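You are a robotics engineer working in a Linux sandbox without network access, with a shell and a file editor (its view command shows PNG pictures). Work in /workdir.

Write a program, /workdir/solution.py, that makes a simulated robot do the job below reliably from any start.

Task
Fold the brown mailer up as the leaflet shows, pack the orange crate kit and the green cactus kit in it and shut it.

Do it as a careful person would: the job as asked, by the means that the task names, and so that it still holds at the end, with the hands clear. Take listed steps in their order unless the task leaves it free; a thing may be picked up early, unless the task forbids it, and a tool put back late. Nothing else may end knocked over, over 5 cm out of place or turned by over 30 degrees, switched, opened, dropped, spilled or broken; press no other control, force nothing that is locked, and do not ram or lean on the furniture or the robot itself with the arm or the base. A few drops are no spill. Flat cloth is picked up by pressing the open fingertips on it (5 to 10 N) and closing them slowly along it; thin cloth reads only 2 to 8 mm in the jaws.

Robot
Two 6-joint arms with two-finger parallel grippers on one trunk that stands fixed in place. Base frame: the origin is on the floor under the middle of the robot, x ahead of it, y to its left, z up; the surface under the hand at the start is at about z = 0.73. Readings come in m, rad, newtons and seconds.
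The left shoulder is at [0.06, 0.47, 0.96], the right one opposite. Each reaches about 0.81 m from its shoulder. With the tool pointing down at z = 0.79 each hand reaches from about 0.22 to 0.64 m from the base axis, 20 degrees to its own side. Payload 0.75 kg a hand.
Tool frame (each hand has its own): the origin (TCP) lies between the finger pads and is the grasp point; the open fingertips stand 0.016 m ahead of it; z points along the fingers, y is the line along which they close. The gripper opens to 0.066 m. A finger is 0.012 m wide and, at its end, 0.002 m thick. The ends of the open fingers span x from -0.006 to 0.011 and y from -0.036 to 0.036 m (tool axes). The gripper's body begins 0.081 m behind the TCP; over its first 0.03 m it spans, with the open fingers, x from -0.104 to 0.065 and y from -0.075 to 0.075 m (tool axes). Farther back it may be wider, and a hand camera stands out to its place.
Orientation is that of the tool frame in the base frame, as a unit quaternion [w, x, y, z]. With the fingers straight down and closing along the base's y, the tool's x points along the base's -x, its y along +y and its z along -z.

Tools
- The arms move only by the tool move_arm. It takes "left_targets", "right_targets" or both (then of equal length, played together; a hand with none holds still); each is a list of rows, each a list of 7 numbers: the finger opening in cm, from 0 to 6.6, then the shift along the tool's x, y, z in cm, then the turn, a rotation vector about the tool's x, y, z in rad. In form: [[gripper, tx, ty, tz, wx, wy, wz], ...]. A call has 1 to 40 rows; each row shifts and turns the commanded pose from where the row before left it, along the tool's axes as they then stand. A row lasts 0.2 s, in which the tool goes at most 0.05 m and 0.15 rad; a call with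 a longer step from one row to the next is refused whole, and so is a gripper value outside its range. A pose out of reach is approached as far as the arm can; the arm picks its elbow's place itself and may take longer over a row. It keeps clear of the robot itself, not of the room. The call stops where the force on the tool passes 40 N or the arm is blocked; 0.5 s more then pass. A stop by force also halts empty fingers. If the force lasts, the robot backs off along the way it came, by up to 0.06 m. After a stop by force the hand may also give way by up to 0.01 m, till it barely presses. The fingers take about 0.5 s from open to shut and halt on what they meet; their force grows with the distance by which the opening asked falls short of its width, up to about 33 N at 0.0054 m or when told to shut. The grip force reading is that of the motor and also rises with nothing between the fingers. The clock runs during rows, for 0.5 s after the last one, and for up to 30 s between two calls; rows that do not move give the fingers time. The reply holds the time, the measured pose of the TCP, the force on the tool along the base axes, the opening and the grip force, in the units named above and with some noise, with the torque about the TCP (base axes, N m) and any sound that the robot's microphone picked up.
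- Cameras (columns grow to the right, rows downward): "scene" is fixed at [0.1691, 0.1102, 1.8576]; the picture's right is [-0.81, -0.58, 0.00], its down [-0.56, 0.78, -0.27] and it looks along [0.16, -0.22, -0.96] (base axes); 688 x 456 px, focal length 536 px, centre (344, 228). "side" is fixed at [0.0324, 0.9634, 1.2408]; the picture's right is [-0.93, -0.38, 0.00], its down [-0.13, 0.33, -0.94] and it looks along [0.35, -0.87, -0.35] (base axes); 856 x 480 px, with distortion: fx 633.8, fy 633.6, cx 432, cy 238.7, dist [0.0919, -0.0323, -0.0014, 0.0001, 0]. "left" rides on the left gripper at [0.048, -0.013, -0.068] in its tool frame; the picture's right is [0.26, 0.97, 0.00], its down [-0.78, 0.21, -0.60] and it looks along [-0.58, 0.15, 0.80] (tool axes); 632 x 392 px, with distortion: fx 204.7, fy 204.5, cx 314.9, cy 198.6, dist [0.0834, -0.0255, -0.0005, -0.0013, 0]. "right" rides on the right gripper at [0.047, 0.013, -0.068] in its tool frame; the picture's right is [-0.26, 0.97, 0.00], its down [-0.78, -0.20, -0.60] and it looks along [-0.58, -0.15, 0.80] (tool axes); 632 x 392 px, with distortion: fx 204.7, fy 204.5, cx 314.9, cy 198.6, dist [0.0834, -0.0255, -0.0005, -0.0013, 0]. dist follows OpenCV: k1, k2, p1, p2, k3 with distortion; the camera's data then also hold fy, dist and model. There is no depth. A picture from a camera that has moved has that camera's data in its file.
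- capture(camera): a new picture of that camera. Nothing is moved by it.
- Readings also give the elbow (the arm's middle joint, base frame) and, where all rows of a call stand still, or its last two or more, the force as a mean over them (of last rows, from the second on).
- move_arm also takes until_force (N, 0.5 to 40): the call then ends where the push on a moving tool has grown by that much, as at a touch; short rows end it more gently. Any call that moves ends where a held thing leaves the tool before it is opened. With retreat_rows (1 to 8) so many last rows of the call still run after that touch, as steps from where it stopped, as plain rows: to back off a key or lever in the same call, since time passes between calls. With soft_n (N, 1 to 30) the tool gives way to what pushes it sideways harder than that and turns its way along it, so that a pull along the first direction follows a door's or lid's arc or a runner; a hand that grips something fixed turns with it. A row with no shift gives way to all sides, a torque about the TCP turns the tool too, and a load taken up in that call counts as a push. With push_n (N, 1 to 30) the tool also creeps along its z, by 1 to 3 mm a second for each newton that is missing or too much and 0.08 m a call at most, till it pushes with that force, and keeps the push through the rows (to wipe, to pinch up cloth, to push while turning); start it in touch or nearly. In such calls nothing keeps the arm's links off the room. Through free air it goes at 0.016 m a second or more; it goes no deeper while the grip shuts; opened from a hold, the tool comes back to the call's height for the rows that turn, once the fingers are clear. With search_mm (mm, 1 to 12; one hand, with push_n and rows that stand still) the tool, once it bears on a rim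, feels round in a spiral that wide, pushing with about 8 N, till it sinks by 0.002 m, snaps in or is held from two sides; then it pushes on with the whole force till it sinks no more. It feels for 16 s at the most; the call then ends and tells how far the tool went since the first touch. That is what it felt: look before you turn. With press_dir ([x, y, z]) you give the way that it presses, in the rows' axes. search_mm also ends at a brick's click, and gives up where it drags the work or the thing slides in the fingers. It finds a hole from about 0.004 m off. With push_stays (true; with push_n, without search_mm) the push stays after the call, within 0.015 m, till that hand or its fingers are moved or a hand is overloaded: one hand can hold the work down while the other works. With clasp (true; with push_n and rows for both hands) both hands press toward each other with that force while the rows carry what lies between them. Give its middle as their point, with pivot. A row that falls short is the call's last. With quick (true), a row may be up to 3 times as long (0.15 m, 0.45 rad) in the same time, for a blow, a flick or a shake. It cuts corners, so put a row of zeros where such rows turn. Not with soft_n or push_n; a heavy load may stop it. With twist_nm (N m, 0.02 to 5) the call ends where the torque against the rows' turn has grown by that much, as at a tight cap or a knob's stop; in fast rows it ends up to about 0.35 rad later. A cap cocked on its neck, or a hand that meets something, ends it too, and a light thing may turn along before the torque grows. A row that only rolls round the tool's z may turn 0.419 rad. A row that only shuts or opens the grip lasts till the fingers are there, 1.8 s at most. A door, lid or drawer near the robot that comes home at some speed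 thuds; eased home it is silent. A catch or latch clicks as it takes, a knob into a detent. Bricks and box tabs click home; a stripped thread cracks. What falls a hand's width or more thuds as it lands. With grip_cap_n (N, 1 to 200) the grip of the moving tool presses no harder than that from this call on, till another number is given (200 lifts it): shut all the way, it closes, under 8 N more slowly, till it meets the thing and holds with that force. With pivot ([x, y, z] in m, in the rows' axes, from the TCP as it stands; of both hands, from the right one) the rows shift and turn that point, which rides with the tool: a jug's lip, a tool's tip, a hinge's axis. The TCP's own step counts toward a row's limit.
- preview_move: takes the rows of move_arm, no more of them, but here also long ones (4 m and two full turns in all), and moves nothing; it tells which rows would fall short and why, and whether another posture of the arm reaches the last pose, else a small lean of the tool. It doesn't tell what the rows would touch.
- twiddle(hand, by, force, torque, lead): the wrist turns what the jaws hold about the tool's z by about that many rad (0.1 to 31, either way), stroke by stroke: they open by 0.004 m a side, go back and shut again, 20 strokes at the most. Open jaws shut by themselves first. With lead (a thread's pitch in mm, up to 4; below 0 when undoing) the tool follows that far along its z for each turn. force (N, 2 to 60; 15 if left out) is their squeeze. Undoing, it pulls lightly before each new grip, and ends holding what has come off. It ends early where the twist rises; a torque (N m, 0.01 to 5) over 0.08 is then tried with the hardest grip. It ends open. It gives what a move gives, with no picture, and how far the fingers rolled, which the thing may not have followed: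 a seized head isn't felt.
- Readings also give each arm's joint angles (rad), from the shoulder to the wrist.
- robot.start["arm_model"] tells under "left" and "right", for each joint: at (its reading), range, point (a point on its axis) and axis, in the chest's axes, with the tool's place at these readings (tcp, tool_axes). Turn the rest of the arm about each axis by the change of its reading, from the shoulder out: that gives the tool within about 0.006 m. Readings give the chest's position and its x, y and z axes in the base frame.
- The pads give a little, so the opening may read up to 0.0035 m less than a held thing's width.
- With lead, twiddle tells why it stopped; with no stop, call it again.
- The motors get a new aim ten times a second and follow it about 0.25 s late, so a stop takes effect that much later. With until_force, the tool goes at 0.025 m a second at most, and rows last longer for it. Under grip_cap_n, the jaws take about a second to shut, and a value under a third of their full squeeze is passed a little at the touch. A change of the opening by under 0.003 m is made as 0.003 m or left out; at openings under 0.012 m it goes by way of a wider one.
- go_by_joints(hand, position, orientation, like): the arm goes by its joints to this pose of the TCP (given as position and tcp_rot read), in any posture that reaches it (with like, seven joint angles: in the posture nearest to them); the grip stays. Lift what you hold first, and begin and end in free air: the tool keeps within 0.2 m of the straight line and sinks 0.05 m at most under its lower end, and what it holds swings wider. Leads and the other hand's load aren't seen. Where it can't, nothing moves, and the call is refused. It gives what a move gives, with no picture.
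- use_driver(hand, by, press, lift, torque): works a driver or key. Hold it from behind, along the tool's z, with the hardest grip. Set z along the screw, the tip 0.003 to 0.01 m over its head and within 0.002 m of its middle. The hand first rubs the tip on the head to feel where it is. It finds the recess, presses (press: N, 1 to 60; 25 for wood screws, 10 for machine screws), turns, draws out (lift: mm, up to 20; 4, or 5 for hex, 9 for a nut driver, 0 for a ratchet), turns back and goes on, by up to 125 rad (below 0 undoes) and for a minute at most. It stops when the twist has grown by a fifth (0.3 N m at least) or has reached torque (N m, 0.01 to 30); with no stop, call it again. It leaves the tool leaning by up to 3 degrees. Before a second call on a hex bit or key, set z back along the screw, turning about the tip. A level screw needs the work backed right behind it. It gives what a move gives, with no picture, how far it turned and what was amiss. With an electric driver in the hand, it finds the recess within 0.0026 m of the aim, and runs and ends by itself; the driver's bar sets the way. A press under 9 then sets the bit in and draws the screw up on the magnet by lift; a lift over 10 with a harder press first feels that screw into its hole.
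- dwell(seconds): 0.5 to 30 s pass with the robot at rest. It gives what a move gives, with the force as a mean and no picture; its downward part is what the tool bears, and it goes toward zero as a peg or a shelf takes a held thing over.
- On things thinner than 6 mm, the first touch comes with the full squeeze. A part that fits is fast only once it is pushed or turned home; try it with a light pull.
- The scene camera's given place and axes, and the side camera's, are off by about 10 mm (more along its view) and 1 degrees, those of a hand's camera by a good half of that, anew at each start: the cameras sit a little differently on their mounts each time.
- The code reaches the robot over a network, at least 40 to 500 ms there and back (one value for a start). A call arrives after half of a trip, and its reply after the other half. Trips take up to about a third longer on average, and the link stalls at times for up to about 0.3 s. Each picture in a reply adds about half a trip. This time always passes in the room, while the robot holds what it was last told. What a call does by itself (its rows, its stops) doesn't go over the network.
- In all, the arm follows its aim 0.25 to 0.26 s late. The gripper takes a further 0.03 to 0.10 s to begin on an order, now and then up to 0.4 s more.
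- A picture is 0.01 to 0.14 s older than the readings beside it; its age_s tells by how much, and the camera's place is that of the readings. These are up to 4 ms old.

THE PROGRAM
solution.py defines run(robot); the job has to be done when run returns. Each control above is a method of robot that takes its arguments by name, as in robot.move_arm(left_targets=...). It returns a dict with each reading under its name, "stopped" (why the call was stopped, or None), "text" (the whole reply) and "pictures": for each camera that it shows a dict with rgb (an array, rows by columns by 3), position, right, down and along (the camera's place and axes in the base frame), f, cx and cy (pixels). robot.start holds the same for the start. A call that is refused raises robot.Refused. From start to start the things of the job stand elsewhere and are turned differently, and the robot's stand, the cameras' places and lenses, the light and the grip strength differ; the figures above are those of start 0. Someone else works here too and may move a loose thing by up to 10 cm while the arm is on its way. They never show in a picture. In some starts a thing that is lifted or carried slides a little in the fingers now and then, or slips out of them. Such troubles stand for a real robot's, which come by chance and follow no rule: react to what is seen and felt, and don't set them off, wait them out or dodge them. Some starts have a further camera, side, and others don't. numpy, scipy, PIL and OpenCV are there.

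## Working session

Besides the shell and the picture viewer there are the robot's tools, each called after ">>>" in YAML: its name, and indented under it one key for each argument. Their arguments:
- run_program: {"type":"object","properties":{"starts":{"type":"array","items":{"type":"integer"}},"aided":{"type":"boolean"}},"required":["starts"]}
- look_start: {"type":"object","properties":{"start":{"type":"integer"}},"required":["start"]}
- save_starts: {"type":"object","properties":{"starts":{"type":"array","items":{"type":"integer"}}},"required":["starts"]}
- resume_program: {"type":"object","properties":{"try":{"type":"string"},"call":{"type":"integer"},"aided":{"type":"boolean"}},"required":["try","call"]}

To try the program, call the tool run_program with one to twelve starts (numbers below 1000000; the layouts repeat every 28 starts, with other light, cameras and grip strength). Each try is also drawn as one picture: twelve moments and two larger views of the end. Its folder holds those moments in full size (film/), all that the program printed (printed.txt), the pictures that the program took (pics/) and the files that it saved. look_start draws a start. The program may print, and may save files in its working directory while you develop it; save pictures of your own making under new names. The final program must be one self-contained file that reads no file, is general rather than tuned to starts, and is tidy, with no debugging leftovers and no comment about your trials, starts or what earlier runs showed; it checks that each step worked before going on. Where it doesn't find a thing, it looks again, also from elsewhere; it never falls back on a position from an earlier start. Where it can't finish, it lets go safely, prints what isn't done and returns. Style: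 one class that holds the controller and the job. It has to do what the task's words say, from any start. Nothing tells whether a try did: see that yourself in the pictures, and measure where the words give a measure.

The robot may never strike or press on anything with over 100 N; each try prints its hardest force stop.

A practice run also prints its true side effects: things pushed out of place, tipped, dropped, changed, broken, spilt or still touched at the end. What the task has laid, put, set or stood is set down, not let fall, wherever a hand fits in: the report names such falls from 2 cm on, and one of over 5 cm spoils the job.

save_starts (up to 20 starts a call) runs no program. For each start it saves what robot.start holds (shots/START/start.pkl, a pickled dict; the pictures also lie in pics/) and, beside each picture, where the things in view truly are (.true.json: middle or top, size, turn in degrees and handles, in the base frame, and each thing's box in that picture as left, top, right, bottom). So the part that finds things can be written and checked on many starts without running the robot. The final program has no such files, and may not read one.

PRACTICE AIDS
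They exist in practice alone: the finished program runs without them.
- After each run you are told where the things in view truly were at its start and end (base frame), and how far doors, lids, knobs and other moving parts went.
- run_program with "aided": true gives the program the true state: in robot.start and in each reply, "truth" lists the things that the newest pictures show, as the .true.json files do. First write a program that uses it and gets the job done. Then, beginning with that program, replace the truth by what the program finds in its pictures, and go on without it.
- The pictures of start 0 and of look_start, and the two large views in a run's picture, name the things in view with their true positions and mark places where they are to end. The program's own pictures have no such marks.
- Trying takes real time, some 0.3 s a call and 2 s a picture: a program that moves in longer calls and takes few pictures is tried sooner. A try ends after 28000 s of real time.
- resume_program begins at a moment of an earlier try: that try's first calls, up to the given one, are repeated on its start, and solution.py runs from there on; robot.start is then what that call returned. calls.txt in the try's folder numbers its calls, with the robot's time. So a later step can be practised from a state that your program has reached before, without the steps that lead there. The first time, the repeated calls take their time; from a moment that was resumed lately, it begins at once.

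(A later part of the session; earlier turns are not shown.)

>>> run_program:
  starts: [288,224,266,247,226]
  aided: true

```text
start 288: the program ran to its end; ended at 833 s after 441 calls; force stops 0; side effects: none; picture: runs/116_start288/film.png
truly, at the start (base frame, m): brown mailer middle [0.309, -0.123, 0.731], turned -101.0 degrees; orange crate kit middle [0.581, 0.101, 0.738], turned -174.0 degrees; brown mailer inside top [0.313, -0.124, 0.733], turned -101.0 degrees; green cactus kit middle [0.468, 0.193, 0.739], turned -155.0 degrees; pink-potted cactus middle [0.48, 0.265, 0.753], turned -81.0 degrees; brown mailer left inner wall middle [0.347, 0.063, 0.731], turned to 0.0 degrees (shut 90.0, open 0.0); brown mailer left wall top middle [0.34, 0.029, 0.731], turned to 0.0 degrees (shut 90.0, open 0.0); blue-potted cactus middle [0.54, 0.265, 0.745], turned -63.0 degrees; red-potted cactus middle [0.48, 0.325, 0.745], turned -90.0 degrees; brown mailer left outer wall middle [0.333, -0.005, 0.731], turned to -0.0 degrees (shut 90.0, open 0.0); brown mailer left back ear middle [0.416, -0.032, 0.731], turned to 0.0 degrees (shut 90.0, open 0.0); yellow-potted cactus middle [0.54, 0.325, 0.747], turned -72.0 degrees; brown mailer back wall middle [0.396, -0.14, 0.731], turned to -0.0 degrees (shut 90.0, open 0.0); brown mailer left front ear middle [0.246, 0.002, 0.731], turned to -0.0 degrees (shut 90.0, open 0.0); white-potted cactus middle [0.6, 0.265, 0.749], turned -45.0 degrees; brown mailer front wall middle [0.223, -0.105, 0.731], turned to 0.0 degrees (shut 90.0, open 0.0)
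truly, at the end (base frame, m): brown mailer middle [0.398, -0.028, 0.731], turned -90.0 degrees; orange crate kit middle [0.353, 0.401, 0.738], turned -135.0 degrees; brown mailer inside top [0.402, -0.028, 0.733], turned -90.0 degrees; green cactus kit middle [0.348, 0.286, 0.739], turned 45.0 degrees; brown mailer left lid wing middle [0.46, 0.072, 0.85], turned to -1.4 degrees (shut 90.0, open 0.0); brown mailer left wall top middle [0.398, 0.057, 0.795], turned to 80.6 degrees (shut 90.0, open 0.0); brown mailer left outer wall middle [0.398, 0.06, 0.763], turned to 89.6 degrees (shut 90.0, open 0.0); brown mailer left inner wall middle [0.398, 0.053, 0.765], turned to 98.7 degrees (shut 90.0, open 0.0); brown mailer left front ear middle [0.365, 0.057, 0.762], turned to 89.5 degrees (shut 90.0, open 0.0); brown mailer left back ear middle [0.43, 0.057, 0.762], turned to 89.5 degrees (shut 90.0, open 0.0); brown mailer right inner wall middle [0.397, -0.217, 0.732], turned to 0.2 degrees (shut 90.0, open 0.0); brown mailer right lid wing middle [0.459, -0.129, 0.85], turned to -2.5 degrees (shut 90.0, open 0.0); brown mailer right wall top middle [0.397, -0.183, 0.732], turned to -0.1 degrees (shut 90.0, open 0.0); brown mailer tuck flap middle [0.464, -0.029, 0.932], turned to 0.1 degrees (shut 90.0, open 0.0); brown mailer lid middle [0.459, -0.029, 0.849], turned to -3.2 degrees (shut 90.0, open 0.0); pink-potted cactus middle [0.48, 0.265, 0.753], turned -81.0 degrees
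truly, parts that move: brown mailer left inner wall turns from 90 (shut) to 0 (open) degrees: 0 at the start, -48.1 to 109.9 on the way, 98.7 at the end; brown mailer left wall top turns from 90 (shut) to 0 (open) degrees: 0 at the start, -14.1 to 99.2 on the way, 80.6 at the end; brown mailer left outer wall turns from 90 (shut) to 0 (open) degrees: -0 at the start, -0 to 91.2 on the way, 89.6 at the end; brown mailer left back ear turns from 90 (shut) to 0 (open) degrees: 0 at the start, -1.2 to 163.8 on the way, 89.5 at the end; brown mailer back wall turns from 90 (shut) to 0 (open) degrees: -0 at the start, -0.1 to 135.6 on the way, 89.3 at the end; brown mailer left front ear turns from 90 (shut) to 0 (open) degrees: -0 at the start, -72.1 to 161.9 on the way, 89.5 at the end; brown mailer front wall turns from 90 (shut) to 0 (open) degrees: 0 at the start, 0 to 159.4 on the way, 88.1 at the end; brown mailer right inner wall turns from 90 (shut) to 0 (open) degrees: 0 at the start, -0.1 to 0.7 on the way, 0.2 at the end

start 224: the program ran to its end; ended at 788 s after 540 calls; force stops 0; side effects: none; picture: runs/116_start224/film.png
truly, at the start (base frame, m): brown mailer middle [0.333, -0.262, 0.731], turned -72.0 degrees; orange crate kit middle [0.326, 0.1, 0.738], turned 3.0 degrees; brown mailer inside top [0.337, -0.261, 0.733], turned -72.0 degrees; green cactus kit middle [0.512, -0.007, 0.739], turned -73.0 degrees; brown mailer right wall top middle [0.381, -0.409, 0.731], turned to 0.0 degrees (shut 90.0, open 0.0); brown mailer right inner wall middle [0.391, -0.442, 0.731], turned to 0.0 degrees (shut 90.0, open 0.0); brown mailer right outer wall middle [0.37, -0.376, 0.731], turned to -0.0 degrees (shut 90.0, open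 0.0); brown mailer right back ear middle [0.45, -0.34, 0.731], turned to 0.0 degrees (shut 90.0, open 0.0); brown mailer right front ear middle [0.285, -0.393, 0.731], turned to -0.0 degrees (shut 90.0, open 0.0); brown mailer left inner wall middle [0.275, -0.082, 0.731], turned to 0.0 degrees (shut 90.0, open 0.0); brown mailer left wall top middle [0.286, -0.114, 0.731], turned to 0.0 degrees (shut 90.0, open 0.0); brown mailer left back ear middle [0.382, -0.131, 0.731], turned to 0.0 degrees (shut 90.0, open 0.0); brown mailer left outer wall middle [0.297, -0.148, 0.731], turned to -0.0 degrees (shut 90.0, open 0.0); brown mailer left lid wing middle [0.469, -0.113, 0.731], turned to 0.0 degrees (shut 90.0, open 0.0); brown mailer back wall middle [0.417, -0.235, 0.731], turned to -0.0 degrees (shut 90.0, open 0.0); brown mailer right lid wing middle [0.531, -0.304, 0.731], turned to 0.0 degrees (shut 90.0, open 0.0)
truly, at the end (base frame, m): brown mailer middle [0.392, -0.035, 0.731], turned -91.0 degrees; orange crate kit middle [0.343, 0.283, 0.738], turned 44.0 degrees; brown mailer inside top [0.396, -0.035, 0.733], turned -91.0 degrees; green cactus kit middle [0.345, 0.399, 0.739], turned 44.0 degrees; brown mailer left lid wing middle [0.456, 0.064, 0.85], turned to -1.4 degrees (shut 90.0, open 0.0); brown mailer left wall top middle [0.394, 0.05, 0.795], turned to 82.0 degrees (shut 90.0, open 0.0); pink-potted cactus middle [0.43, 0.215, 0.753], turned -81.0 degrees; brown mailer left outer wall middle [0.394, 0.054, 0.763], turned to 89.6 degrees (shut 90.0, open 0.0); brown mailer right lid wing middle [0.452, -0.136, 0.85], turned to -2.5 degrees (shut 90.0, open 0.0); brown mailer left inner wall middle [0.394, 0.047, 0.764], turned to 97.3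 degrees (shut 90.0, open 0.0); brown mailer left front ear middle [0.361, 0.051, 0.762], turned to 89.5 degrees (shut 90.0, open 0.0); brown mailer left back ear middle [0.426, 0.05, 0.762], turned to 89.5 degrees (shut 90.0, open 0.0); brown mailer right inner wall middle [0.388, -0.224, 0.732], turned to 0.1 degrees (shut 90.0, open 0.0); blue-potted cactus middle [0.49, 0.215, 0.745], turned -63.0 degrees; brown mailer right wall top middle [0.388, -0.19, 0.732], turned to -0.1 degrees (shut 90.0, open 0.0); red-potted cactus middle [0.43, 0.275, 0.745], turned -90.0 degrees
truly, parts that move: brown mailer right wall top turns from 90 (shut) to 0 (open) degrees: 0 at the start, -0.6 to 0 on the way, -0.1 at the end; brown mailer right inner wall turns from 90 (shut) to 0 (open) degrees: 0 at the start, -0.1 to 0.4 on the way, 0.1 at the end; brown mailer right outer wall turns from 90 (shut) to 0 (open) degrees: -0 at the start, -0 to 2.4 on the way, 0.5 at the end; brown mailer right back ear turns from 90 (shut) to 0 (open) degrees: 0 at the start, -1.3 to 163.5 on the way, 83.1 at the end; brown mailer right front ear turns from 90 (shut) to 0 (open) degrees: -0 at the start, -75.6 to 164.6 on the way, 83.4 at the end; brown mailer left inner wall turns from 90 (shut) to 0 (open) degrees: 0 at the start, -47 to 104.2 on the way, 97.3 at the end; brown mailer left wall top turns from 90 (shut) to 0 (open) degrees: 0 at the start, -14.3 to 98.6 on the way, 82 at the end; brown mailer left back ear turns from 90 (shut) to 0 (open) degrees: 0 at the start, -1.3 to 162.2 on the way, 89.5 at the end
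A try to fold the left side wall did not work: injected.

start 266: the program ran to its end; ended at 823 s after 570 calls; force stops 0; side effects: none; picture: runs/116_start266/film.png
truly, at the start (base frame, m): brown mailer middle [0.399, -0.195, 0.731], turned -116.0 degrees; orange crate kit middle [0.599, 0.053, 0.738], turned 100.0 degrees; brown mailer inside top [0.403, -0.197, 0.733], turned -116.0 degrees; green cactus kit middle [0.348, 0.043, 0.739], turned -19.0 degrees; pink-potted cactus middle [0.43, 0.165, 0.753], turned -81.0 degrees; brown mailer front wall middle [0.32, -0.156, 0.731], turned to 0.0 degrees (shut 90.0, open 0.0); brown mailer right outer wall middle [0.346, -0.303, 0.731], turned to -0.0 degrees (shut 90.0, open 0.0); brown mailer right front ear middle [0.273, -0.255, 0.731], turned to -0.0 degrees (shut 90.0, open 0.0); brown mailer back wall middle [0.478, -0.234, 0.731], turned to -0.0 degrees (shut 90.0, open 0.0); brown mailer right wall top middle [0.331, -0.334, 0.731], turned to 0.0 degrees (shut 90.0, open 0.0); red-potted cactus middle [0.43, 0.225, 0.745], turned -90.0 degrees; brown mailer right back ear middle [0.428, -0.332, 0.731], turned to 0.0 degrees (shut 90.0, open 0.0); blue-potted cactus middle [0.49, 0.165, 0.745], turned -63.0 degrees; brown mailer left front ear middle [0.37, -0.058, 0.731], turned to -0.0 degrees (shut 90.0, open 0.0); brown mailer right inner wall middle [0.316, -0.365, 0.731], turned to 0.0 degrees (shut 90.0, open 0.0); brown mailer left outer wall middle [0.452, -0.087, 0.731], turned to -0.0 degrees (shut 90.0, open 0.0)
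truly, at the end (base frame, m): brown mailer middle [0.398, -0.03, 0.731], turned -90.0 degrees; orange crate kit middle [0.339, 0.41, 0.738], turned 40.0 degrees; brown mailer inside top [0.402, -0.03, 0.733], turned -90.0 degrees; green cactus kit middle [0.345, 0.292, 0.739], turned 45.0 degrees; brown mailer left lid wing middle [0.459, 0.07, 0.85], turned to -1.4 degrees (shut 90.0, open 0.0); brown mailer left wall top middle [0.399, 0.056, 0.795], turned to 81.5 degrees (shut 90.0, open 0.0); pink-potted cactus middle [0.43, 0.165, 0.753], turned -81.0 degrees; red-potted cactus middle [0.43, 0.225, 0.745], turned -90.0 degrees; brown mailer left outer wall middle [0.399, 0.059, 0.763], turned to 89.6 degrees (shut 90.0, open 0.0); brown mailer left inner wall middle [0.399, 0.052, 0.765], turned to 97.8 degrees (shut 90.0, open 0.0); brown mailer left front ear middle [0.366, 0.056, 0.763], turned to 89.5 degrees (shut 90.0, open 0.0); brown mailer right lid wing middle [0.459, -0.13, 0.85], turned to -2.7 degrees (shut 90.0, open 0.0); brown mailer left back ear middle [0.431, 0.055, 0.762], turned to 89.5 degrees (shut 90.0, open 0.0); brown mailer right inner wall middle [0.397, -0.219, 0.732], turned to 0.2 degrees (shut 90.0, open 0.0); blue-potted cactus middle [0.49, 0.165, 0.745], turned -63.0 degrees; yellow-potted cactus middle [0.49, 0.225, 0.747], turned -72.0 degrees
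truly, parts that move: brown mailer front wall turns from 90 (shut) to 0 (open) degrees: 0 at the start, 0 to 160.2 on the way, 88 at the end; brown mailer right outer wall turns from 90 (shut) to 0 (open) degrees: -0 at the start, -0 to 2.4 on the way, 0.6 at the end; brown mailer right front ear turns from 90 (shut) to 0 (open) degrees: -0 at the start, -74.8 to 167.1 on the way, 84.8 at the end; brown mailer back wall turns from 90 (shut) to 0 (open) degrees: -0 at the start, -0.1 to 134.5 on the way, 88.7 at the end; brown mailer right wall top turns from 90 (shut) to 0 (open) degrees: 0 at the start, -0.4 to 0.2 on the way, 0.2 at the end; brown mailer right back ear turns from 90 (shut) to 0 (open) degrees: 0 at the start, -0.5 to 163.1 on the way, 83.1 at the end; brown mailer left front ear turns from 90 (shut) to 0 (open) degrees: -0 at the start, -74.8 to 162.8 on the way, 89.5 at the end; brown mailer right inner wall turns from 90 (shut) to 0 (open) degrees: 0 at the start, -0.2 to 0.5 on the way, 0.2 at the end
A try to fold the left side wall did not work: injected.

start 247: the program ran to its end; ended at 876 s after 539 calls; force stops 0; side effects: none; picture: runs/116_start247/film.png
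truly, at the start (base frame, m): brown mailer middle [0.284, 0.051, 0.731], turned -89.0 degrees; orange crate kit middle [0.555, 0.283, 0.738], turned -110.0 degrees; brown mailer inside top [0.288, 0.051, 0.733], turned -89.0 degrees; green cactus kit middle [0.416, 0.288, 0.739], turned -147.0 degrees; brown mailer right back ear middle [0.373, -0.057, 0.731], turned to 0.0 degrees (shut 90.0, open 0.0); brown mailer right outer wall middle [0.286, -0.069, 0.731], turned to -0.0 degrees (shut 90.0, open 0.0); brown mailer right wall top middle [0.287, -0.103, 0.731], turned to 0.0 degrees (shut 90.0, open 0.0); brown mailer back wall middle [0.372, 0.053, 0.731], turned to -0.0 degrees (shut 90.0, open 0.0); brown mailer right lid wing middle [0.461, -0.045, 0.731], turned to 0.0 degrees (shut 90.0, open 0.0); brown mailer right inner wall middle [0.288, -0.138, 0.731], turned to 0.0 degrees (shut 90.0, open 0.0); brown mailer lid middle [0.458, 0.055, 0.731], turned to -0.0 degrees (shut 90.0, open 0.0); brown mailer right front ear middle [0.199, -0.06, 0.731], turned to -0.0 degrees (shut 90.0, open 0.0); brown mailer front wall middle [0.196, 0.05, 0.731], turned to -0.0 degrees (shut 90.0, open 0.0); brown mailer left inner wall middle [0.28, 0.241, 0.731], turned to 0.0 degrees (shut 90.0, open 0.0); brown mailer left back ear middle [0.368, 0.163, 0.731], turned to 0.0 degrees (shut 90.0, open 0.0); brown mailer tuck flap middle [0.541, 0.057, 0.731], turned to -0.0 degrees (shut 90.0, open 0.0)
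truly, at the end (base frame, m): brown mailer middle [0.397, -0.017, 0.731], turned -89.0 degrees; orange crate kit middle [0.345, 0.417, 0.738], turned -143.0 degrees; brown mailer inside top [0.401, -0.017, 0.733], turned -89.0 degrees; green cactus kit middle [0.349, 0.288, 0.739], turned 58.0 degrees; brown mailer left lid wing middle [0.458, 0.084, 0.85], turned to -1.4 degrees (shut 90.0, open 0.0); brown mailer left wall top middle [0.396, 0.068, 0.795], turned to 80.9 degrees (shut 90.0, open 0.0); brown mailer left outer wall middle [0.395, 0.071, 0.763], turned to 89.6 degrees (shut 90.0, open 0.0); brown mailer left inner wall middle [0.396, 0.064, 0.765], turned to 98.3 degrees (shut 90.0, open 0.0); brown mailer left front ear middle [0.364, 0.067, 0.762], turned to 89.5 degrees (shut 90.0, open 0.0); brown mailer left back ear middle [0.428, 0.068, 0.762], turned to 89.5 degrees (shut 90.0, open 0.0); brown mailer right lid wing middle [0.462, -0.116, 0.85], turned to -2.6 degrees (shut 90.0, open 0.0); brown mailer right inner wall middle [0.401, -0.207, 0.732], turned to 0.1 degrees (shut 90.0, open 0.0); brown mailer right wall top middle [0.4, -0.172, 0.732], turned to 0.2 degrees (shut 90.0, open 0.0); brown mailer tuck flap middle [0.466, -0.016, 0.932], turned to 0.1 degrees (shut 90.0, open 0.0); brown mailer lid middle [0.459, -0.016, 0.849], turned to -3.3 degrees (shut 90.0, open 0.0); brown mailer right front ear middle [0.367, -0.105, 0.762], turned to 84.6 degrees (shut 90.0, open 0.0)
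truly, parts that move: brown mailer right back ear turns from 90 (shut) to 0 (open) degrees: 0 at the start, -1.7 to 163.7 on the way, 84 at the end; brown mailer right outer wall turns from 90 (shut) to 0 (open) degrees: -0 at the start, -0 to 1.8 on the way, 0.5 at the end; brown mailer right wall top turns from 90 (shut) to 0 (open) degrees: 0 at the start, -0.1 to 0.2 on the way, 0.2 at the end; brown mailer back wall turns from 90 (shut) to 0 (open) degrees: -0 at the start, -0.1 to 135.3 on the way, 88.7 at the end; brown mailer right lid wing turns from 90 (shut) to 0 (open) degrees: 0 at the start, -2.7 to 90.3 on the way, -2.6 at the end; brown mailer right inner wall turns from 90 (shut) to 0 (open) degrees: 0 at the start, -0.1 to 0.1 on the way, 0.1 at the end; brown mailer lid turns from 90 (shut) to 0 (open) degrees: -0 at the start, -16.9 to 8.3 on the way, -3.3 at the end; brown mailer right front ear turns from 90 (shut) to 0 (open) degrees: -0 at the start, -77 to 163.9 on the way, 84.6 at the end
A try to move the kits aside did not work: the orange kit is not where it was.
A try to fold the left side wall did not work: the side flap did not come up.
A try to fold the left side wall did not work: injected.

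start 226: the program ran to its end; ended at 739 s after 513 calls; force stops 0; side effects: none; picture: runs/116_start226/film.png
truly, at the start (base frame, m): brown mailer middle [0.281, -0.129, 0.731], turned -99.0 degrees; orange crate kit middle [0.437, 0.089, 0.738], turned -139.0 degrees; brown mailer inside top [0.285, -0.129, 0.733], turned -99.0 degrees; green cactus kit middle [0.575, 0.108, 0.739], turned -94.0 degrees; brown mailer back wall middle [0.368, -0.143, 0.731], turned to -0.0 degrees (shut 90.0, open 0.0); brown mailer right back ear middle [0.349, -0.251, 0.731], turned to 0.0 degrees (shut 90.0, open 0.0); brown mailer right lid wing middle [0.438, -0.256, 0.731], turned to 0.0 degrees (shut 90.0, open 0.0); brown mailer lid middle [0.453, -0.157, 0.731], turned to -0.0 degrees (shut 90.0, open 0.0); brown mailer right outer wall middle [0.262, -0.247, 0.731], turned to -0.0 degrees (shut 90.0, open 0.0); brown mailer right wall top middle [0.256, -0.281, 0.731], turned to 0.0 degrees (shut 90.0, open 0.0); brown mailer left back ear middle [0.384, -0.034, 0.731], turned to 0.0 degrees (shut 90.0, open 0.0); brown mailer tuck flap middle [0.535, -0.17, 0.731], turned to -0.0 degrees (shut 90.0, open 0.0); brown mailer right inner wall middle [0.251, -0.315, 0.731], turned to 0.0 degrees (shut 90.0, open 0.0); brown mailer left lid wing middle [0.47, -0.058, 0.731], turned to 0.0 degrees (shut 90.0, open 0.0); brown mailer right front ear middle [0.178, -0.223, 0.731], turned to -0.0 degrees (shut 90.0, open 0.0); brown mailer front wall middle [0.195, -0.114, 0.731], turned to 0.0 degrees (shut 90.0, open 0.0)
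truly, at the end (base frame, m): brown mailer middle [0.397, -0.026, 0.731], turned -89.0 degrees; orange crate kit middle [0.344, 0.289, 0.738], turned 45.0 degrees; brown mailer inside top [0.401, -0.026, 0.733], turned -89.0 degrees; green cactus kit middle [0.345, 0.412, 0.739], turned -143.0 degrees; brown mailer right inner wall middle [0.399, -0.149, 0.812], turned to 21.3 degrees (shut 90.0, open 0.0); brown mailer left lid wing middle [0.461, 0.075, 0.849], turned to -0.6 degrees (shut 90.0, open 0.0); brown mailer right lid wing middle [0.465, -0.126, 0.849], turned to -2.5 degrees (shut 90.0, open 0.0); brown mailer right wall top middle [0.399, -0.159, 0.78], turned to 43.8 degrees (shut 90.0, open 0.0); brown mailer left wall top middle [0.395, 0.059, 0.795], turned to 80.5 degrees (shut 90.0, open 0.0); brown mailer right outer wall middle [0.398, -0.137, 0.754], turned to 44.9 degrees (shut 90.0, open 0.0); brown mailer left outer wall middle [0.395, 0.062, 0.763], turned to 89.6 degrees (shut 90.0, open 0.0); brown mailer right front ear middle [0.366, -0.114, 0.762], turned to 85.6 degrees (shut 90.0, open 0.0); brown mailer left inner wall middle [0.395, 0.055, 0.765], turned to 98.8 degrees (shut 90.0, open 0.0); brown mailer right back ear middle [0.431, -0.113, 0.762], turned to 84.1 degrees (shut 90.0, open 0.0); brown mailer left front ear middle [0.364, 0.058, 0.762], turned to 89.5 degrees (shut 90.0, open 0.0); brown mailer left back ear middle [0.428, 0.059, 0.762], turned to 89.5 degrees (shut 90.0, open 0.0)
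truly, parts that move: brown mailer back wall turns from 90 (shut) to 0 (open) degrees: -0 at the start, -0.1 to 135.4 on the way, 88 at the end; brown mailer right back ear turns from 90 (shut) to 0 (open) degrees: 0 at the start, -1.8 to 163.3 on the way, 84.1 at the end; brown mailer right lid wing turns from 90 (shut) to 0 (open) degrees: 0 at the start, -2.7 to 90.6 on the way, -2.5 at the end; brown mailer lid turns from 90 (shut) to 0 (open) degrees: -0 at the start, -17.5 to 7.1 on the way, -4.9 at the end; brown mailer right outer wall turns from 90 (shut) to 0 (open) degrees: -0 at the start, -0 to 90.4 on the way, 44.9 at the end; brown mailer right wall top turns from 90 (shut) to 0 (open) degrees: 0 at the start, -0.7 to 86 on the way, 43.8 at the end; brown mailer left back ear turns from 90 (shut) to 0 (open) degrees: 0 at the start, -1.8 to 163.6 on the way, 89.5 at the end; brown mailer tuck flap turns from 90 (shut) to 0 (open) degrees: -0 at the start, -0 to 0.1 on the way, 0.1 at the end
A try to fold the right side wall did not work: injected.
```

```bash
cd /workdir && cp solution.py dev/solution_inject.py && cp solution_116.py solution.py && for n in 224 266 247 226; do echo "#### $n"; sed -n '/injected/,$p' runs/116_start$n/log.txt | grep -v "hoped\|eased" | head -24 | cut -c1-190; done
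```

```text
#### 224
406 607s   mishap: injected le7,-8,4 g56.9 re8,-1,-8 g1.9 | 379,-106,-89 tilt2 B=89 lo=89 lt=65 li=7 lfe=89 lbe=89 rw=-3 rfe=83 rbe=93
416 618s look52  q0.27 F~88 B~69 lt~19 li~34 | 374,-115,-88 lo=42 lt=48 li=3 lbe=82 rw=-3 rfe=82 rbe=83
420 624s look53 straighten:1964 q0.28 lt~19 li~34 | 374,-115,-88 F=88 B=70 L=-3 lt=48 li=3 lfe=84 rw=-3 rfe=82 rbe=83
422 629s   pinched le2,4,1 g40.0 re2,4,1 g2.4 | 378,-114,-87 F=89 B=69 lo=41 lt=48 li=3 lfe=84 lbe=82 rfe=82 rbe=83
423 631s   carried le2,4,1 g40.0 re1,1,1 g2.4 | 386,-83,-61 F=89 B=68 lt=48 li=3 lfe=84 lbe=82 rfe=82 rbe=83
430 638s look54 straighten:1972 q0.31 lt~20 li~35 | 387,-83,-61 F=89 lo=41 lt=48 li=3 lfe=84 lbe=82 rfe=82 rbe=83
431 642s   turned le-3,-0,1 g40.0 re2,-2,0 g40.4 | 387,-83,-61 F=89 lo=41 lt=48 li=3 lfe=84 lbe=82 rfe=82 rbe=83
435 645s look55 fold_side>straighten:1964 q0.28 lt~19 li~36 | 387,-83,-61 F=89 B=68 L=-3 lt=48 li=3 lfe=84 rw=-3 rfe=82 rbe=83
437 651s   pinched le-2,-2,2 g40.0 re3,1,-2 g2.4 | 386,-83,-61 F=89 B=68 lo=41 li=3 lfe=85 lbe=82 rfe=82 rbe=83
438 653s   carried le-3,-2,2 g40.0 re3,4,-2 g2.4 | 382,-89,-89 F=89 B=67 lo=40 lt=48 li=3 lfe=85 lbe=82 rfe=82 rbe=83
445 658s look56 fold_side>straighten:1972 q0.29 F~90 lt~19 li~34 | 382,-89,-89 lo=40 lt=48 li=3 lfe=85 lbe=82 rw=-3 rfe=82 rbe=83
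445 658s   straightened le-3,-2,-0 g40.0 re-1,-0,1 g40.4 | 382,-89,-89 lo=40 lt=48 li=3 lfe=85 lbe=82 rw=-3 rfe=82 rbe=83
450 666s look57 hold_floor>hold:1126 q0.28 lt~21 li~33 | 382,-89,-89 F=89 B=67 L=-3 lo=40 lt=48 li=3 lfe=85 lbe=82 rfe=82 rbe=83
456 681s   twist le-1,2,1 g2.2 re-0,7,3 g26.2 | 381,-89,-89 F=88 B=67 L=-3 lo=5 lt=88 li=3 lfe=84 lbe=82 rfe=82 rbe=83
462 690s look58 fold_side>stand_walls:1869 q0.26 li~8 | 382,-90,-88 F=86 lo=25 lt=55 lfe=84 lbe=82 rfe=82 rbe=83
466 697s look59 stand_walls>hold_upright:1837 q0.26 li~8 | 382,-90,-88 F=86 lo=26 lt=54 lfe=84 lbe=82 rfe=82 rbe=83
473 709s   front le-3,0,2 g2.2 re1,-1,-3 g38.1 | 382,-89,-88 F=88 B=67 lo=27 lt=53 lfe=84 lbe=82 rfe=84 rbe=83
477 710s look60 stand_walls>hold_upright:1837 q0.27  | 382,-89,-88 B=67 L=-3 lo=27 lt=53 lfe=84 lbe=82 rfe=84 rbe=83
480 719s   back le-2,0,2 g2.2 re-0,2,4 g2.2 | 382,-89,-88 F=88 B=92 lo=26 lt=53 lfe=84 lbe=88 rfe=84 rbe=90
483 719s look61 fold_side>stand_walls:1877 q0.19  | 382,-89,-88 F=88 B=92 lo=26 lt=53 lfe=84 lbe=88 rfe=84 rbe=90
489 727s look62 fold_side>let_side_go:1821 q0.21 li~-13 | 382,-89,-88 tilt1 F=88 B=92 L=-3 lo=26 lt=48 rfe=84 rbe=90
491 733s   closed le-3,4,-4 g56.4 re2,2,4 g1.9 | 382,-91,-89 tilt2 B=92 lo=87 lt=54 lw=-7 lfe=89 lbe=89 rfe=84 rbe=90
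504 744s   up le6,-8,-0 g57.1 re4,-2,-7 g1.9 | 373,-100,-83 tilt2 B=90 lo=90 lt=70 li=9 lfe=90 lbe=90 rfe=84 rbe=94
507 744s look63 fold_side>roll_over:1916 q0.15 lt~55 li~22 | 373,-100,-84 tilt2 B=90 lo=90 lt=70 li=9 lfe=90 lbe=90 rfe=84 rbe=94
#### 266
436 630s   mishap: injected le9,-5,3 g57.3 re8,-2,-8 g2.0 | 383,-97,-91 tilt2 B=89 lo=86 lt=56 li=26 lfe=89 lbe=89 rw=-3 rfe=85 rbe=93
446 641s look58  q0.27 F~88 B~70 lt~15 li~48 | 379,-104,-91 lo=45 lt=42 li=21 lbe=82 rw=-3 rfe=85 rbe=83
450 647s look59 straighten:1964 q0.28 lt~16 li~50 | 379,-104,-91 F=87 B=72 lt=42 li=21 rw=-3 rfe=85 rbe=83
452 653s   pinched le-0,3,1 g39.4 re-4,2,2 g2.3 | 381,-104,-91 F=87 B=71 lo=45 lt=42 li=21 lfe=84 lbe=82 rfe=85 rbe=83
453 655s   carried le-0,3,1 g39.4 re-1,2,3 g2.3 | 393,-74,-114 F=87 B=70 lo=45 lt=42 li=21 lfe=84 lbe=82 rfe=85 rbe=83
460 660s look60 straighten:1972 q0.28 F~87 lt~16 li~48 | 393,-74,-114 lt=42 li=21 rw=-3 rfe=85 rbe=83
461 664s   turned le-1,1,1 g39.4 re-1,2,1 g39.8 | 393,-74,-114 lt=42 li=21 rw=-3 rfe=85 rbe=83
465 666s look61 fold_side>straighten:1964 q0.27 li~48 | 393,-74,-114 F=87 B=70 li=21 lfe=84 rw=-3 rfe=85 rbe=83
467 672s   pinched le-1,1,1 g39.4 re2,2,-1 g2.3 | 394,-74,-114 F=87 B=69 lo=45 li=21 lfe=84 lbe=82 rfe=85 rbe=83
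468 674s   carried le-1,1,1 g39.4 re-0,-1,-1 g2.3 | 386,-81,-89 F=87 B=68 lo=45 lt=42 li=21 lfe=84 lbe=82 rfe=85 rbe=83
475 680s look62 fold_side>straighten:1972 q0.27 F~86 lt~17 li~49 | 387,-80,-90 lo=45 lt=42 li=21 lfe=84 lbe=82 rw=-3 rfe=85 rbe=83
475 680s   straightened le1,1,0 g39.4 re-2,-0,1 g40.2 | 387,-80,-90 lo=45 lt=42 li=21 lfe=84 lbe=82 rw=-3 rfe=85 rbe=83
480 688s look63 hold_floor>hold:1126 q0.27 lt~17 li~48 | 387,-80,-90 F=86 B=68 lo=45 lt=42 li=21 lfe=84 lbe=82 rfe=85 rbe=83
486 707s   twist le-1,5,1 g2.0 re-2,1,1 g26.1 | 387,-80,-90 F=83 B=67 lt=76 li=19 lfe=84 lbe=82 rfe=85 rbe=83
492 717s look64 fold_side>stand_walls:1869 q0.24  | 388,-82,-89 F=82 lo=22 lt=46 li=12 lfe=84 lbe=82 rw=-3 rfe=85 rbe=83
496 723s look65 stand_walls>hold_upright:1837 q0.26  | 387,-82,-89 F=82 lo=22 lt=46 li=12 lfe=84 lbe=82 rw=-3 rfe=85 rbe=83
503 736s   front le-4,3,2 g2.0 re-2,1,-0 g37.8 | 387,-82,-89 F=88 lo=23 lt=44 li=13 lfe=84 lbe=82 rw=-3 rfe=85 rbe=83
507 738s look66 stand_walls>hold_upright:1837 q0.24  | 387,-82,-89 B=67 lo=23 lt=44 li=13 lfe=84 lbe=82 rw=-3 rfe=85 rbe=83
510 746s   back le-6,3,3 g2.0 re2,2,3 g2.0 | 387,-83,-89 tilt2 F=88 B=91 lo=15 lt=50 li=13 lfe=84 lbe=82 rw=-3 rfe=85 rbe=90
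513 746s look67 fold_side>stand_walls:1877 q0.11 lo~23 | 387,-83,-89 tilt2 F=88 B=91 lo=15 lt=50 li=13 lfe=84 lbe=82 rw=-3 rfe=85 rbe=90
519 763s look68 fold_side>let_side_go:1821 q0.19 lo~22 | 387,-83,-89 tilt2 F=88 B=92 lt=42 li=13 rw=-3 rfe=85 rbe=89
521 769s   closed le6,-2,4 g56.9 re3,-0,2 g2.0 | 385,-85,-88 tilt1 B=92 lo=80 lt=54 li=17 lw=-3 lfe=88 lbe=89 rw=-3 rfe=85 rbe=91
533 779s   up le6,-6,3 g56.9 re4,-4,-6 g2.0 | 379,-91,-87 tilt2 B=90 lo=87 lt=58 li=22 lfe=89 lbe=89 rw=-3 rfe=85 rbe=92
536 779s look69 fold_side>roll_over:1916 q0.15 E-3,1,-1  | 379,-91,-87 tilt2 B=90 lo=87 lt=58 li=22 lfe=89 lbe=89 rw=-3 rfe=85 rbe=92
#### 247
407 676s   mishap: injected le6,-8,-1 g57.0 re6,-3,-8 g2.1 | 379,-83,-89 tilt1 B=89 lo=90 lt=72 li=4 lfe=90 lbe=90 rw=-3 rfe=84 rbe=93
417 689s look55  q0.32 F~90 B~69 lt~16 li~32 | 373,-86,-88 lo=48 lt=48 li=-3 lfe=85 lbe=84 rw=-3 rfe=84 rbe=84
421 695s look56 straighten:1964 q0.31 lt~16 li~32 | 373,-86,-88 F=89 B=71 L=-4 lt=48 li=-3 lfe=85 rw=-3 rfe=84 rbe=84
423 702s   pinched le0,2,-1 g39.8 re-3,3,1 g2.7 | 375,-85,-88 F=89 B=70 lo=47 lt=48 li=-3 lfe=86 lbe=84 rfe=84 rbe=84
424 704s   carried le0,2,-1 g39.8 re-3,0,2 g2.7 | 390,-70,-76 F=89 B=69 lo=47 lt=48 li=-3 lfe=86 lbe=84 rfe=84 rbe=84
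431 710s look57 straighten:1972 q0.33 F~91 lt~16 li~32 | 390,-70,-76 lo=47 lt=48 li=-3 lfe=86 lbe=84 rw=-3 rfe=84 rbe=84
432 714s   turned le-2,-1,-2 g39.8 re-3,-1,-2 g40.3 | 390,-70,-76 lo=47 lt=48 li=-3 lfe=86 lbe=84 rw=-3 rfe=84 rbe=84
436 717s look58 fold_side>straighten:1964 q0.31 lt~16 li~32 | 390,-70,-76 F=89 B=69 L=-4 lo=47 lt=48 li=-3 rw=-3 rfe=84 rbe=84
438 724s   pinched le-1,0,-0 g39.8 re-2,2,1 g2.7 | 392,-69,-76 F=90 B=68 lo=47 lt=48 li=-3 lfe=86 lbe=84 rfe=84 rbe=84
439 725s   carried le-1,0,-0 g39.8 re-2,1,1 g2.7 | 386,-78,-88 F=90 B=68 L=-4 lo=47 lt=48 li=-3 lfe=86 lbe=84 rfe=84 rbe=84
446 731s look59 fold_side>straighten:1972 q0.33 F~91 lt~16 li~31 | 386,-79,-88 lo=47 lt=48 li=-3 lfe=86 lbe=84 rw=-3 rfe=84 rbe=84
446 731s   straightened le-2,0,-1 g39.8 re-2,-1,2 g39.6 | 386,-79,-88 lo=47 lt=48 li=-3 lfe=86 lbe=84 rw=-3 rfe=84 rbe=84
451 740s look60 hold_floor>hold:1126 q0.33 E-3,-0,0 B~64 lt~17 li~31 | 386,-79,-88 F=90 B=68 L=-4 lo=47 lt=48 li=-3 lfe=86 lbe=84 rfe=84 rbe=84
457 756s   twist le-1,1,0 g2.2 re-2,1,1 g25.8 | 384,-78,-89 F=84 B=67 L=-4 lo=5 lt=89 lfe=86 lbe=84 rfe=84 rbe=84
463 766s look61 fold_side>stand_walls:1869 q0.27 lt~47 li~8 | 386,-78,-88 F=83 B=67 lo=24 lt=58 lfe=85 lbe=84 rw=-3 rfe=84 rbe=84
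467 774s look62 stand_walls>hold_upright:1837 q0.29 lt~48 li~8 | 386,-78,-88 F=83 lo=24 lt=57 lfe=85 lbe=84 rw=-3 rfe=84 rbe=84
474 788s   front le-4,1,-0 g2.2 re-2,-1,-0 g38.4 | 387,-77,-88 F=89 B=67 lo=26 lt=56 lfe=86 lbe=84 rw=-3 rfe=85 rbe=84
478 790s look63 stand_walls>hold_upright:1837 q0.31 li~9 | 387,-77,-88 B=67 L=-4 lo=26 lt=55 lfe=86 lbe=84 rw=-3 rfe=85 rbe=84
481 799s   back le-5,2,1 g2.4 re1,0,2 g2.1 | 387,-78,-88 tilt1 F=89 B=91 lo=22 lt=58 lfe=86 lbe=85 rw=-3 rfe=85 rbe=89
484 799s look64 fold_side>stand_walls:1877 q0.17 lt~50 li~8 | 387,-78,-88 tilt1 F=89 B=91 lo=22 lt=58 lfe=85 lbe=85 rw=-3 rfe=85 rbe=89
490 808s look65 fold_side>let_side_go:1821 q0.18 lo~29 li~-13 | 387,-78,-88 tilt2 F=89 B=92 L=-4 lo=22 lt=48 li=-3 rw=-3 rfe=85 rbe=89
492 816s   closed le-1,-1,-2 g57.3 re2,-1,1 g2.1 | 388,-79,-89 tilt1 B=92 lo=84 lt=56 li=-3 lfe=89 lbe=89 rw=-3 rfe=84 rbe=89
503 827s   up le4,-7,-2 g57.3 re-0,-4,-5 g2.1 | 378,-82,-86 tilt2 B=90 lo=90 lt=74 li=5 lfe=90 lbe=90 rw=-3 rfe=85 rbe=92
506 827s look66 fold_side>roll_over:1916 q0.17 E-3,-0,1 lt~53 li~24 | 378,-81,-86 tilt2 B=89 lo=90 lt=75 li=5 lfe=90 lbe=90 rw=-3 rfe=85 rbe=92
#### 226
474 690s   mishap: injected le1,0,1 g25.8 re0,-1,0 g57.8 | 394,-28,-88 F=88 B=89 lo=90 lt=80 li=99 lfe=90 lbe=90 ro=90 rt=53 ri=24 rfe=90 rbe=90
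484 702s look60  q0.30 rt~23 ri~47 | 390,-23,-87 lo=90 lt=80 li=99 lfe=90 lbe=90 ro=46 rt=44 ri=21 rfe=84 rbe=84
488 707s look61 straighten:1964 q0.31 rt~22 ri~46 | 390,-23,-87 F=87 B=88 L=-5 lo=90 lt=80 li=99 lfe=90 lbe=90 rt=44 ri=21
490 712s   pinched le2,1,0 g2.3 re-2,2,-0 g39.7 | 392,-24,-87 F=88 B=88 L=-5 lo=90 lt=80 li=99 lfe=90 lbe=90 rt=44 ri=21 rfe=84
491 714s   carried le2,0,0 g2.3 re-2,2,-0 g39.7 | 404,-17,-68 F=88 B=88 L=-5 lo=90 lt=80 li=99 lfe=90 lbe=90 ri=21 rfe=84 rbe=84
498 720s look62 straighten:1972 q0.30 F~89 rt~22 ri~46 | 403,-17,-68 L=-5 lo=90 lt=80 li=99 lfe=90 lbe=90 ro=45 rt=44 ri=21 rfe=84
499 724s   turned le-1,-1,1 g40.3 re-1,-1,-1 g39.7 | 403,-17,-68 L=-5 lo=90 lt=80 li=99 lfe=90 lbe=90 ro=45 rt=44 ri=21 rfe=84
503 725s look63 fold_side>straighten:1964 q0.27 ri~45 | 403,-17,-68 F=88 B=88 L=-5 lo=90 lt=80 li=99 lfe=90 lbe=90 ri=21 rfe=84
505 730s   pinched le1,2,1 g2.3 re-1,-2,-0 g39.7 | 404,-17,-67 F=89 B=88 L=-5 lo=90 lt=80 li=99 lfe=90 lbe=90 ro=45 rfe=85 rbe=84
506 732s   carried le2,-1,1 g2.3 re-0,-2,-1 g39.7 | 397,-26,-89 F=90 B=88 L=-5 lo=90 lt=80 li=99 lfe=90 lbe=90 ri=21 rfe=86 rbe=84
513 738s look64 fold_side>straighten:1972 q0.34 F~91 rt~22 ri~46 | 397,-26,-89 lo=90 lt=80 li=99 lfe=90 lbe=90 ro=45 rt=44 ri=21 rfe=86 rbe=84
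513 738s   straightened le2,-2,1 g40.3 re1,0,-1 g39.7 | 397,-26,-89 lo=90 lt=80 li=99 lfe=90 lbe=90 ro=45 rt=44 ri=21 rfe=86 rbe=84
Traceback (most recent call last):
  File "/workdir/dev/run.py", line 68, in main
    s.attempt(what,*step); s.save()
    ~~~~~~~~~^^^^^^^^^^^^
  File "/workdir/dev/core.py", line 2213, in attempt
    if step(*arguments):
       ~~~~^^^^^^^^^^^^
  File "solution.py", line 25, in fold_side
    return Packer.fold_side(s,hand)
           ~~~~~~~~~~~~~~~~^^^^^^^^
  File "/workdir/dev/core.py", line 2008, in fold_side
    self.straighten(holder, SIDE_AT[hand])
```

```bash
cd /workdir && for n in 288 247; do echo "#### $n"; sed -n '/== 11/,$p' runs/116_start$n/log.txt | grep -v "hoped\|eased" | head -34 | cut -c1-190; done
```

```text
#### 288
== 11 fold the left side wall (call 321, 622s, real 958s cpu 102s)
326 628s look43 hold_floor>hold:1126 q0.26  | 401,-106,-91 F=80 B=61 L=-3 lfe=84 lbe=85 rw=-3 rfe=84 rbe=85
333 639s look44 hold_floor>drag:1164 q0.24  | 390,-85,-92 F=80 B=61 L=-4 lfe=84 lbe=85 rfe=84 rbe=85
338 646s look45 raise_side>pry:1209 q0.23 B~59 | 390,-84,-92 F=80 B=61 L=-4 lfe=84 lbe=85 rfe=84 rbe=85
340 654s   squeezed le-2,-3,-3 g66.1 re-3,1,2 g26.0 | 390,-84,-92 F=80 B=61 L=-4 lfe=84 lbe=85 rfe=84 rbe=85
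346 660s look46 fold_side>raise_side:1776 q0.21 lo~14 li~1 | 390,-84,-92 F=80 B=61 lo=24 li=-18 lfe=84 lbe=85 rfe=84 rbe=85
353 675s look47 fold_side>raise_side:1787 q0.22 B~58 li~10 | 390,-84,-92 F=80 B=61 lo=44 li=3 lfe=84 lbe=85 rfe=84 rbe=85
356 687s   twist le-1,1,-1 g2.4 re-4,1,2 g26.0 | 391,-84,-92 F=80 B=61 L=-4 lo=4 lt=97 li=-3 lfe=84 lbe=85 rfe=84 rbe=85
362 698s look48 fold_side>stand_walls:1869 q0.24 li~7 | 393,-85,-91 F=80 lo=26 lt=55 lfe=84 lbe=85 rfe=84 rbe=85
366 706s look49 stand_walls>hold_upright:1837 q0.26  | 394,-85,-91 F=80 lo=27 lt=54 lfe=84 lbe=85 rfe=84 rbe=85
373 722s   front le-3,3,2 g2.1 re-2,1,-1 g37.9 | 394,-84,-91 F=88 B=61 lo=28 lt=53 lfe=84 lbe=85 rfe=85 rbe=85
377 724s look50 stand_walls>hold_upright:1837 q0.26  | 395,-84,-91 B=61 L=-4 lo=28 lt=53 lfe=84 lbe=85 rfe=85 rbe=85
380 736s   back le-4,5,3 g2.1 re2,3,3 g1.9 | 395,-85,-92 tilt1 F=88 B=91 lo=23 lt=56 lfe=84 lbe=85 rfe=85 rbe=90
383 736s look51 fold_side>stand_walls:1877 q0.15 E2,-3,1 lfe~92 | 395,-85,-92 tilt1 F=88 B=92 lo=23 lt=56 lfe=84 lbe=86 rfe=85 rbe=89
389 749s look52 fold_side>let_side_go:1821 q0.17 li~-10 | 395,-85,-92 tilt2 F=88 B=92 L=-4 lo=23 lt=50 rfe=85 rbe=89
391 757s   closed le-1,5,2 g57.1 re3,2,2 g1.8 | 395,-86,-92 tilt2 B=92 lo=82 lt=59 li=4 lw=-5 lfe=89 lbe=89 rfe=85 rbe=90
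405 774s   up le7,-5,4 g57.4 re4,-5,-8 g1.8 | 384,-93,-89 tilt2 B=90 lo=90 lt=67 li=8 lfe=90 lbe=90 rfe=85 rbe=93
408 774s look53 fold_side>roll_over:1916 q0.13 E-1,-3,0 lt~55 li~20 | 385,-93,-89 tilt2 B=90 lo=90 lt=68 li=8 lfe=90 lbe=90 rfe=85 rbe=93
409 780s   up le3,-4,-1 g57.6 re4,-5,-7 g1.9 | 378,-100,-84 tilt2 B=90 lo=90 lt=70 li=9 lfe=90 lbe=90 rfe=85 rbe=98
410 784s   in le1,2,1 g38.2 re8,-3,-8 g1.9 [o90.3 t99.2 tab 48.8,7.3] | 384,-101,-86 tilt2 F=87 B=90 lo=90 lt=99 li=51 lfe=90 lbe=90 rfe=84 rbe=96
411 786s   in le2,2,3 g14.7 re6,-4,-8 g1.9 [o89.3 t73.3 tab 72.9,2.7] | 383,-99,-87 tilt2 F=87 B=89 lo=89 lt=73 li=99 lfe=89 lbe=90 rfe=84 rbe=95
414 790s   clamped le-1,1,0 g8.5 re5,-5,-7 g1.9 [o89.9 t70.5 tab 81.5,2.3] | 383,-96,-88 tilt2 F=87 B=89 lo=90 lt=70 li=110 lfe=90 lbe=90 rfe=84 rbe=94
   TEXT latch>rock:1942 heard: click, click
415 792s   rocked le1,6,1 g9.5 re8,-4,-7 g1.9 [o90.4 t80.1 tab 81.6,1.2] CLICK | 386,-98,-89 tilt2 F=87 B=89 lo=90 lt=80 li=100 lfe=90 lbe=90 rfe=84 rbe=93
418 796s   opened le-1,1,-5 g22.1 re6,-5,-7 g1.8 [o89.6 t79.9 tab 80.2,1.3] CLICK | 385,-96,-88 tilt2 F=88 B=89 lo=90 lt=80 li=99 lfe=90 lbe=90 rfe=84 rbe=93
429 811s look54 fold_side:2036 q0.25 F~91 | 387,-93,-90 F=88 B=89 L=-3 lo=90 lt=80 li=99 lfe=90 lbe=90
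432 819s   clamped le0,0,-0 g8.3 re-0,-3,-0 g40.8 CLICK | 387,-92,-90 F=88 B=89 L=-3 lo=90 lt=81 li=100 lfe=90 lbe=90 rfe=84
432 819s   pinched le0,0,-0 g8.3 re-0,-3,-0 g40.8 CLICK | 387,-92,-90 F=88 B=89 L=-3 lo=90 lt=81 li=100 lfe=90 lbe=90 rfe=84
433 821s   carried le-0,1,-1 g8.3 re-0,-3,-0 g40.8 CLICK | 398,-29,-90 F=88 B=89 L=-3 lo=90 lt=81 li=100 lfe=90 lbe=90 rfe=84 rbe=85
440 828s look55 fold_side:2042 q0.27 F~90 B~89 | 398,-28,-90 L=-3 lo=90 lt=81 li=99 lfe=90 lbe=90
== END (call 441, 833s, real 1377s cpu 139s)
#### 247
== 11 fold the left side wall (call 300, 507s, real 827s cpu 75s)
305 513s look42 hold_floor>hold:1126 q0.28  | 399,-105,-91 F=80 B=59 L=-4 lfe=86 lbe=84 rw=-3 rfe=85 rbe=84
312 522s look43 hold_floor>drag:1164 q0.25  | 385,-75,-92 F=80 B=60 L=-4 lfe=85 lbe=84 rfe=85 rbe=84
317 528s look44 raise_side>pry:1209 q0.23 B~57 | 385,-75,-92 F=80 B=60 L=-4 lfe=85 lbe=84 rfe=85 rbe=84
319 534s   squeezed le-1,-2,-0 g66.1 re-4,-0,1 g26.5 | 385,-75,-92 F=80 B=60 L=-4 lfe=85 lbe=84 rfe=85 rbe=84
325 540s look45 fold_side>raise_side:1776 q0.26 lo~14 li~-3 | 385,-75,-92 F=80 B=60 L=-4 lo=22 li=-22 lfe=85 lbe=84 rfe=85 rbe=84
332 552s look46 fold_side>raise_side:1787 q0.25  | 385,-75,-92 F=80 B=60 L=-4 lo=43 li=-4 lfe=86 lbe=84 rfe=85 rbe=84
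332 552s   mishap: the side flap did not come up le2,-0,1 g57.0 re-3,-0,1 g26.5 | 385,-75,-92 F=80 B=60 L=-4 lo=43 li=-4 lfe=86 lbe=84 rfe=85 rbe=84
342 569s look47  q0.30  | 384,-73,-93 lo=42 li=-4 lfe=85 lbe=84 rw=-3 rfe=85 rbe=84
347 578s look48 hold_floor>hold:1126 q0.28  | 384,-73,-93 F=76 B=60 L=-4 lo=42 li=-4 lfe=85 lbe=84 rfe=85 rbe=84
356 594s look49 fold_side>raise_side:1787 q0.23  | 384,-73,-93 F=76 B=60 L=-4 lo=46 li=-3 lfe=86 lbe=84 rfe=85 rbe=84
359 605s   twist le0,-0,-0 g2.5 re-5,-1,1 g26.0 | 384,-73,-93 F=76 B=60 L=-4 lo=5 lt=94 lfe=86 lbe=84 rfe=85 rbe=84
365 614s look50 fold_side>stand_walls:1869 q0.29 lt~44 li~6 | 386,-72,-92 F=76 lo=25 lt=56 lfe=85 lbe=84 rw=-3 rfe=85 rbe=84
369 621s look51 stand_walls>hold_upright:1837 q0.30 lt~46 li~7 | 386,-72,-92 F=76 lo=26 lt=56 lfe=85 lbe=84 rfe=85 rbe=84
376 636s   front le-4,1,2 g2.2 re-2,-2,-2 g38.4 | 387,-71,-92 F=88 B=60 lo=27 lt=54 lfe=86 lbe=84 rw=-3 rfe=85 rbe=84
380 637s look52 stand_walls>hold_upright:1837 q0.30 li~7 | 387,-71,-92 B=60 L=-4 lo=28 lt=54 lfe=86 lbe=84 rw=-3 rfe=85 rbe=84
383 647s   back le-4,1,3 g2.2 re1,1,1 g2.1 | 387,-72,-92 tilt1 F=89 B=91 lo=23 lt=57 lfe=85 lbe=85 rw=-3 rfe=85 rbe=90
386 647s look53 fold_side>stand_walls:1877 q0.15 lt~49 li~7 | 387,-72,-92 tilt1 F=89 B=91 lo=23 lt=57 lfe=85 lbe=85 rw=-3 rfe=85 rbe=90
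392 656s look54 fold_side>let_side_go:1821 q0.19 li~-13 | 387,-72,-92 tilt2 F=89 B=91 L=-4 lo=23 lt=48 li=-3 rw=-3 rfe=84 rbe=89
394 663s   closed le2,-1,-0 g56.8 re2,0,1 g2.1 | 388,-73,-93 tilt1 B=91 lo=85 lt=54 li=-3 lfe=89 lbe=89 rw=-3 rfe=84 rbe=89
407 676s   mishap: injected le6,-8,-1 g57.0 re6,-3,-8 g2.1 | 379,-83,-89 tilt1 B=89 lo=90 lt=72 li=4 lfe=90 lbe=90 rw=-3 rfe=84 rbe=93
417 689s look55  q0.32 F~90 B~69 lt~16 li~32 | 373,-86,-88 lo=48 lt=48 li=-3 lfe=85 lbe=84 rw=-3 rfe=84 rbe=84
421 695s look56 straighten:1964 q0.31 lt~16 li~32 | 373,-86,-88 F=89 B=71 L=-4 lt=48 li=-3 lfe=85 rw=-3 rfe=84 rbe=84
423 702s   pinched le0,2,-1 g39.8 re-3,3,1 g2.7 | 375,-85,-88 F=89 B=70 lo=47 lt=48 li=-3 lfe=86 lbe=84 rfe=84 rbe=84
424 704s   carried le0,2,-1 g39.8 re-3,0,2 g2.7 | 390,-70,-76 F=89 B=69 lo=47 lt=48 li=-3 lfe=86 lbe=84 rfe=84 rbe=84
431 710s look57 straighten:1972 q0.33 F~91 lt~16 li~32 | 390,-70,-76 lo=47 lt=48 li=-3 lfe=86 lbe=84 rw=-3 rfe=84 rbe=84
432 714s   turned le-2,-1,-2 g39.8 re-3,-1,-2 g40.3 | 390,-70,-76 lo=47 lt=48 li=-3 lfe=86 lbe=84 rw=-3 rfe=84 rbe=84
436 717s look58 fold_side>straighten:1964 q0.31 lt~16 li~32 | 390,-70,-76 F=89 B=69 L=-4 lo=47 lt=48 li=-3 rw=-3 rfe=84 rbe=84
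438 724s   pinched le-1,0,-0 g39.8 re-2,2,1 g2.7 | 392,-69,-76 F=90 B=68 lo=47 lt=48 li=-3 lfe=86 lbe=84 rfe=84 rbe=84
439 725s   carried le-1,0,-0 g39.8 re-2,1,1 g2.7 | 386,-78,-88 F=90 B=68 L=-4 lo=47 lt=48 li=-3 lfe=86 lbe=84 rfe=84 rbe=84
446 731s look59 fold_side>straighten:1972 q0.33 F~91 lt~16 li~31 | 386,-79,-88 lo=47 lt=48 li=-3 lfe=86 lbe=84 rw=-3 rfe=84 rbe=84
446 731s   straightened le-2,0,-1 g39.8 re-2,-1,2 g39.6 | 386,-79,-88 lo=47 lt=48 li=-3 lfe=86 lbe=84 rw=-3 rfe=84 rbe=84
451 740s look60 hold_floor>hold:1126 q0.33 E-3,-0,0 B~64 lt~17 li~31 | 386,-79,-88 F=90 B=68 L=-4 lo=47 lt=48 li=-3 lfe=86 lbe=84 rfe=84 rbe=84
457 756s   twist le-1,1,0 g2.2 re-2,1,1 g25.8 | 384,-78,-89 F=84 B=67 L=-4 lo=5 lt=89 lfe=86 lbe=84 rfe=84 rbe=84
```

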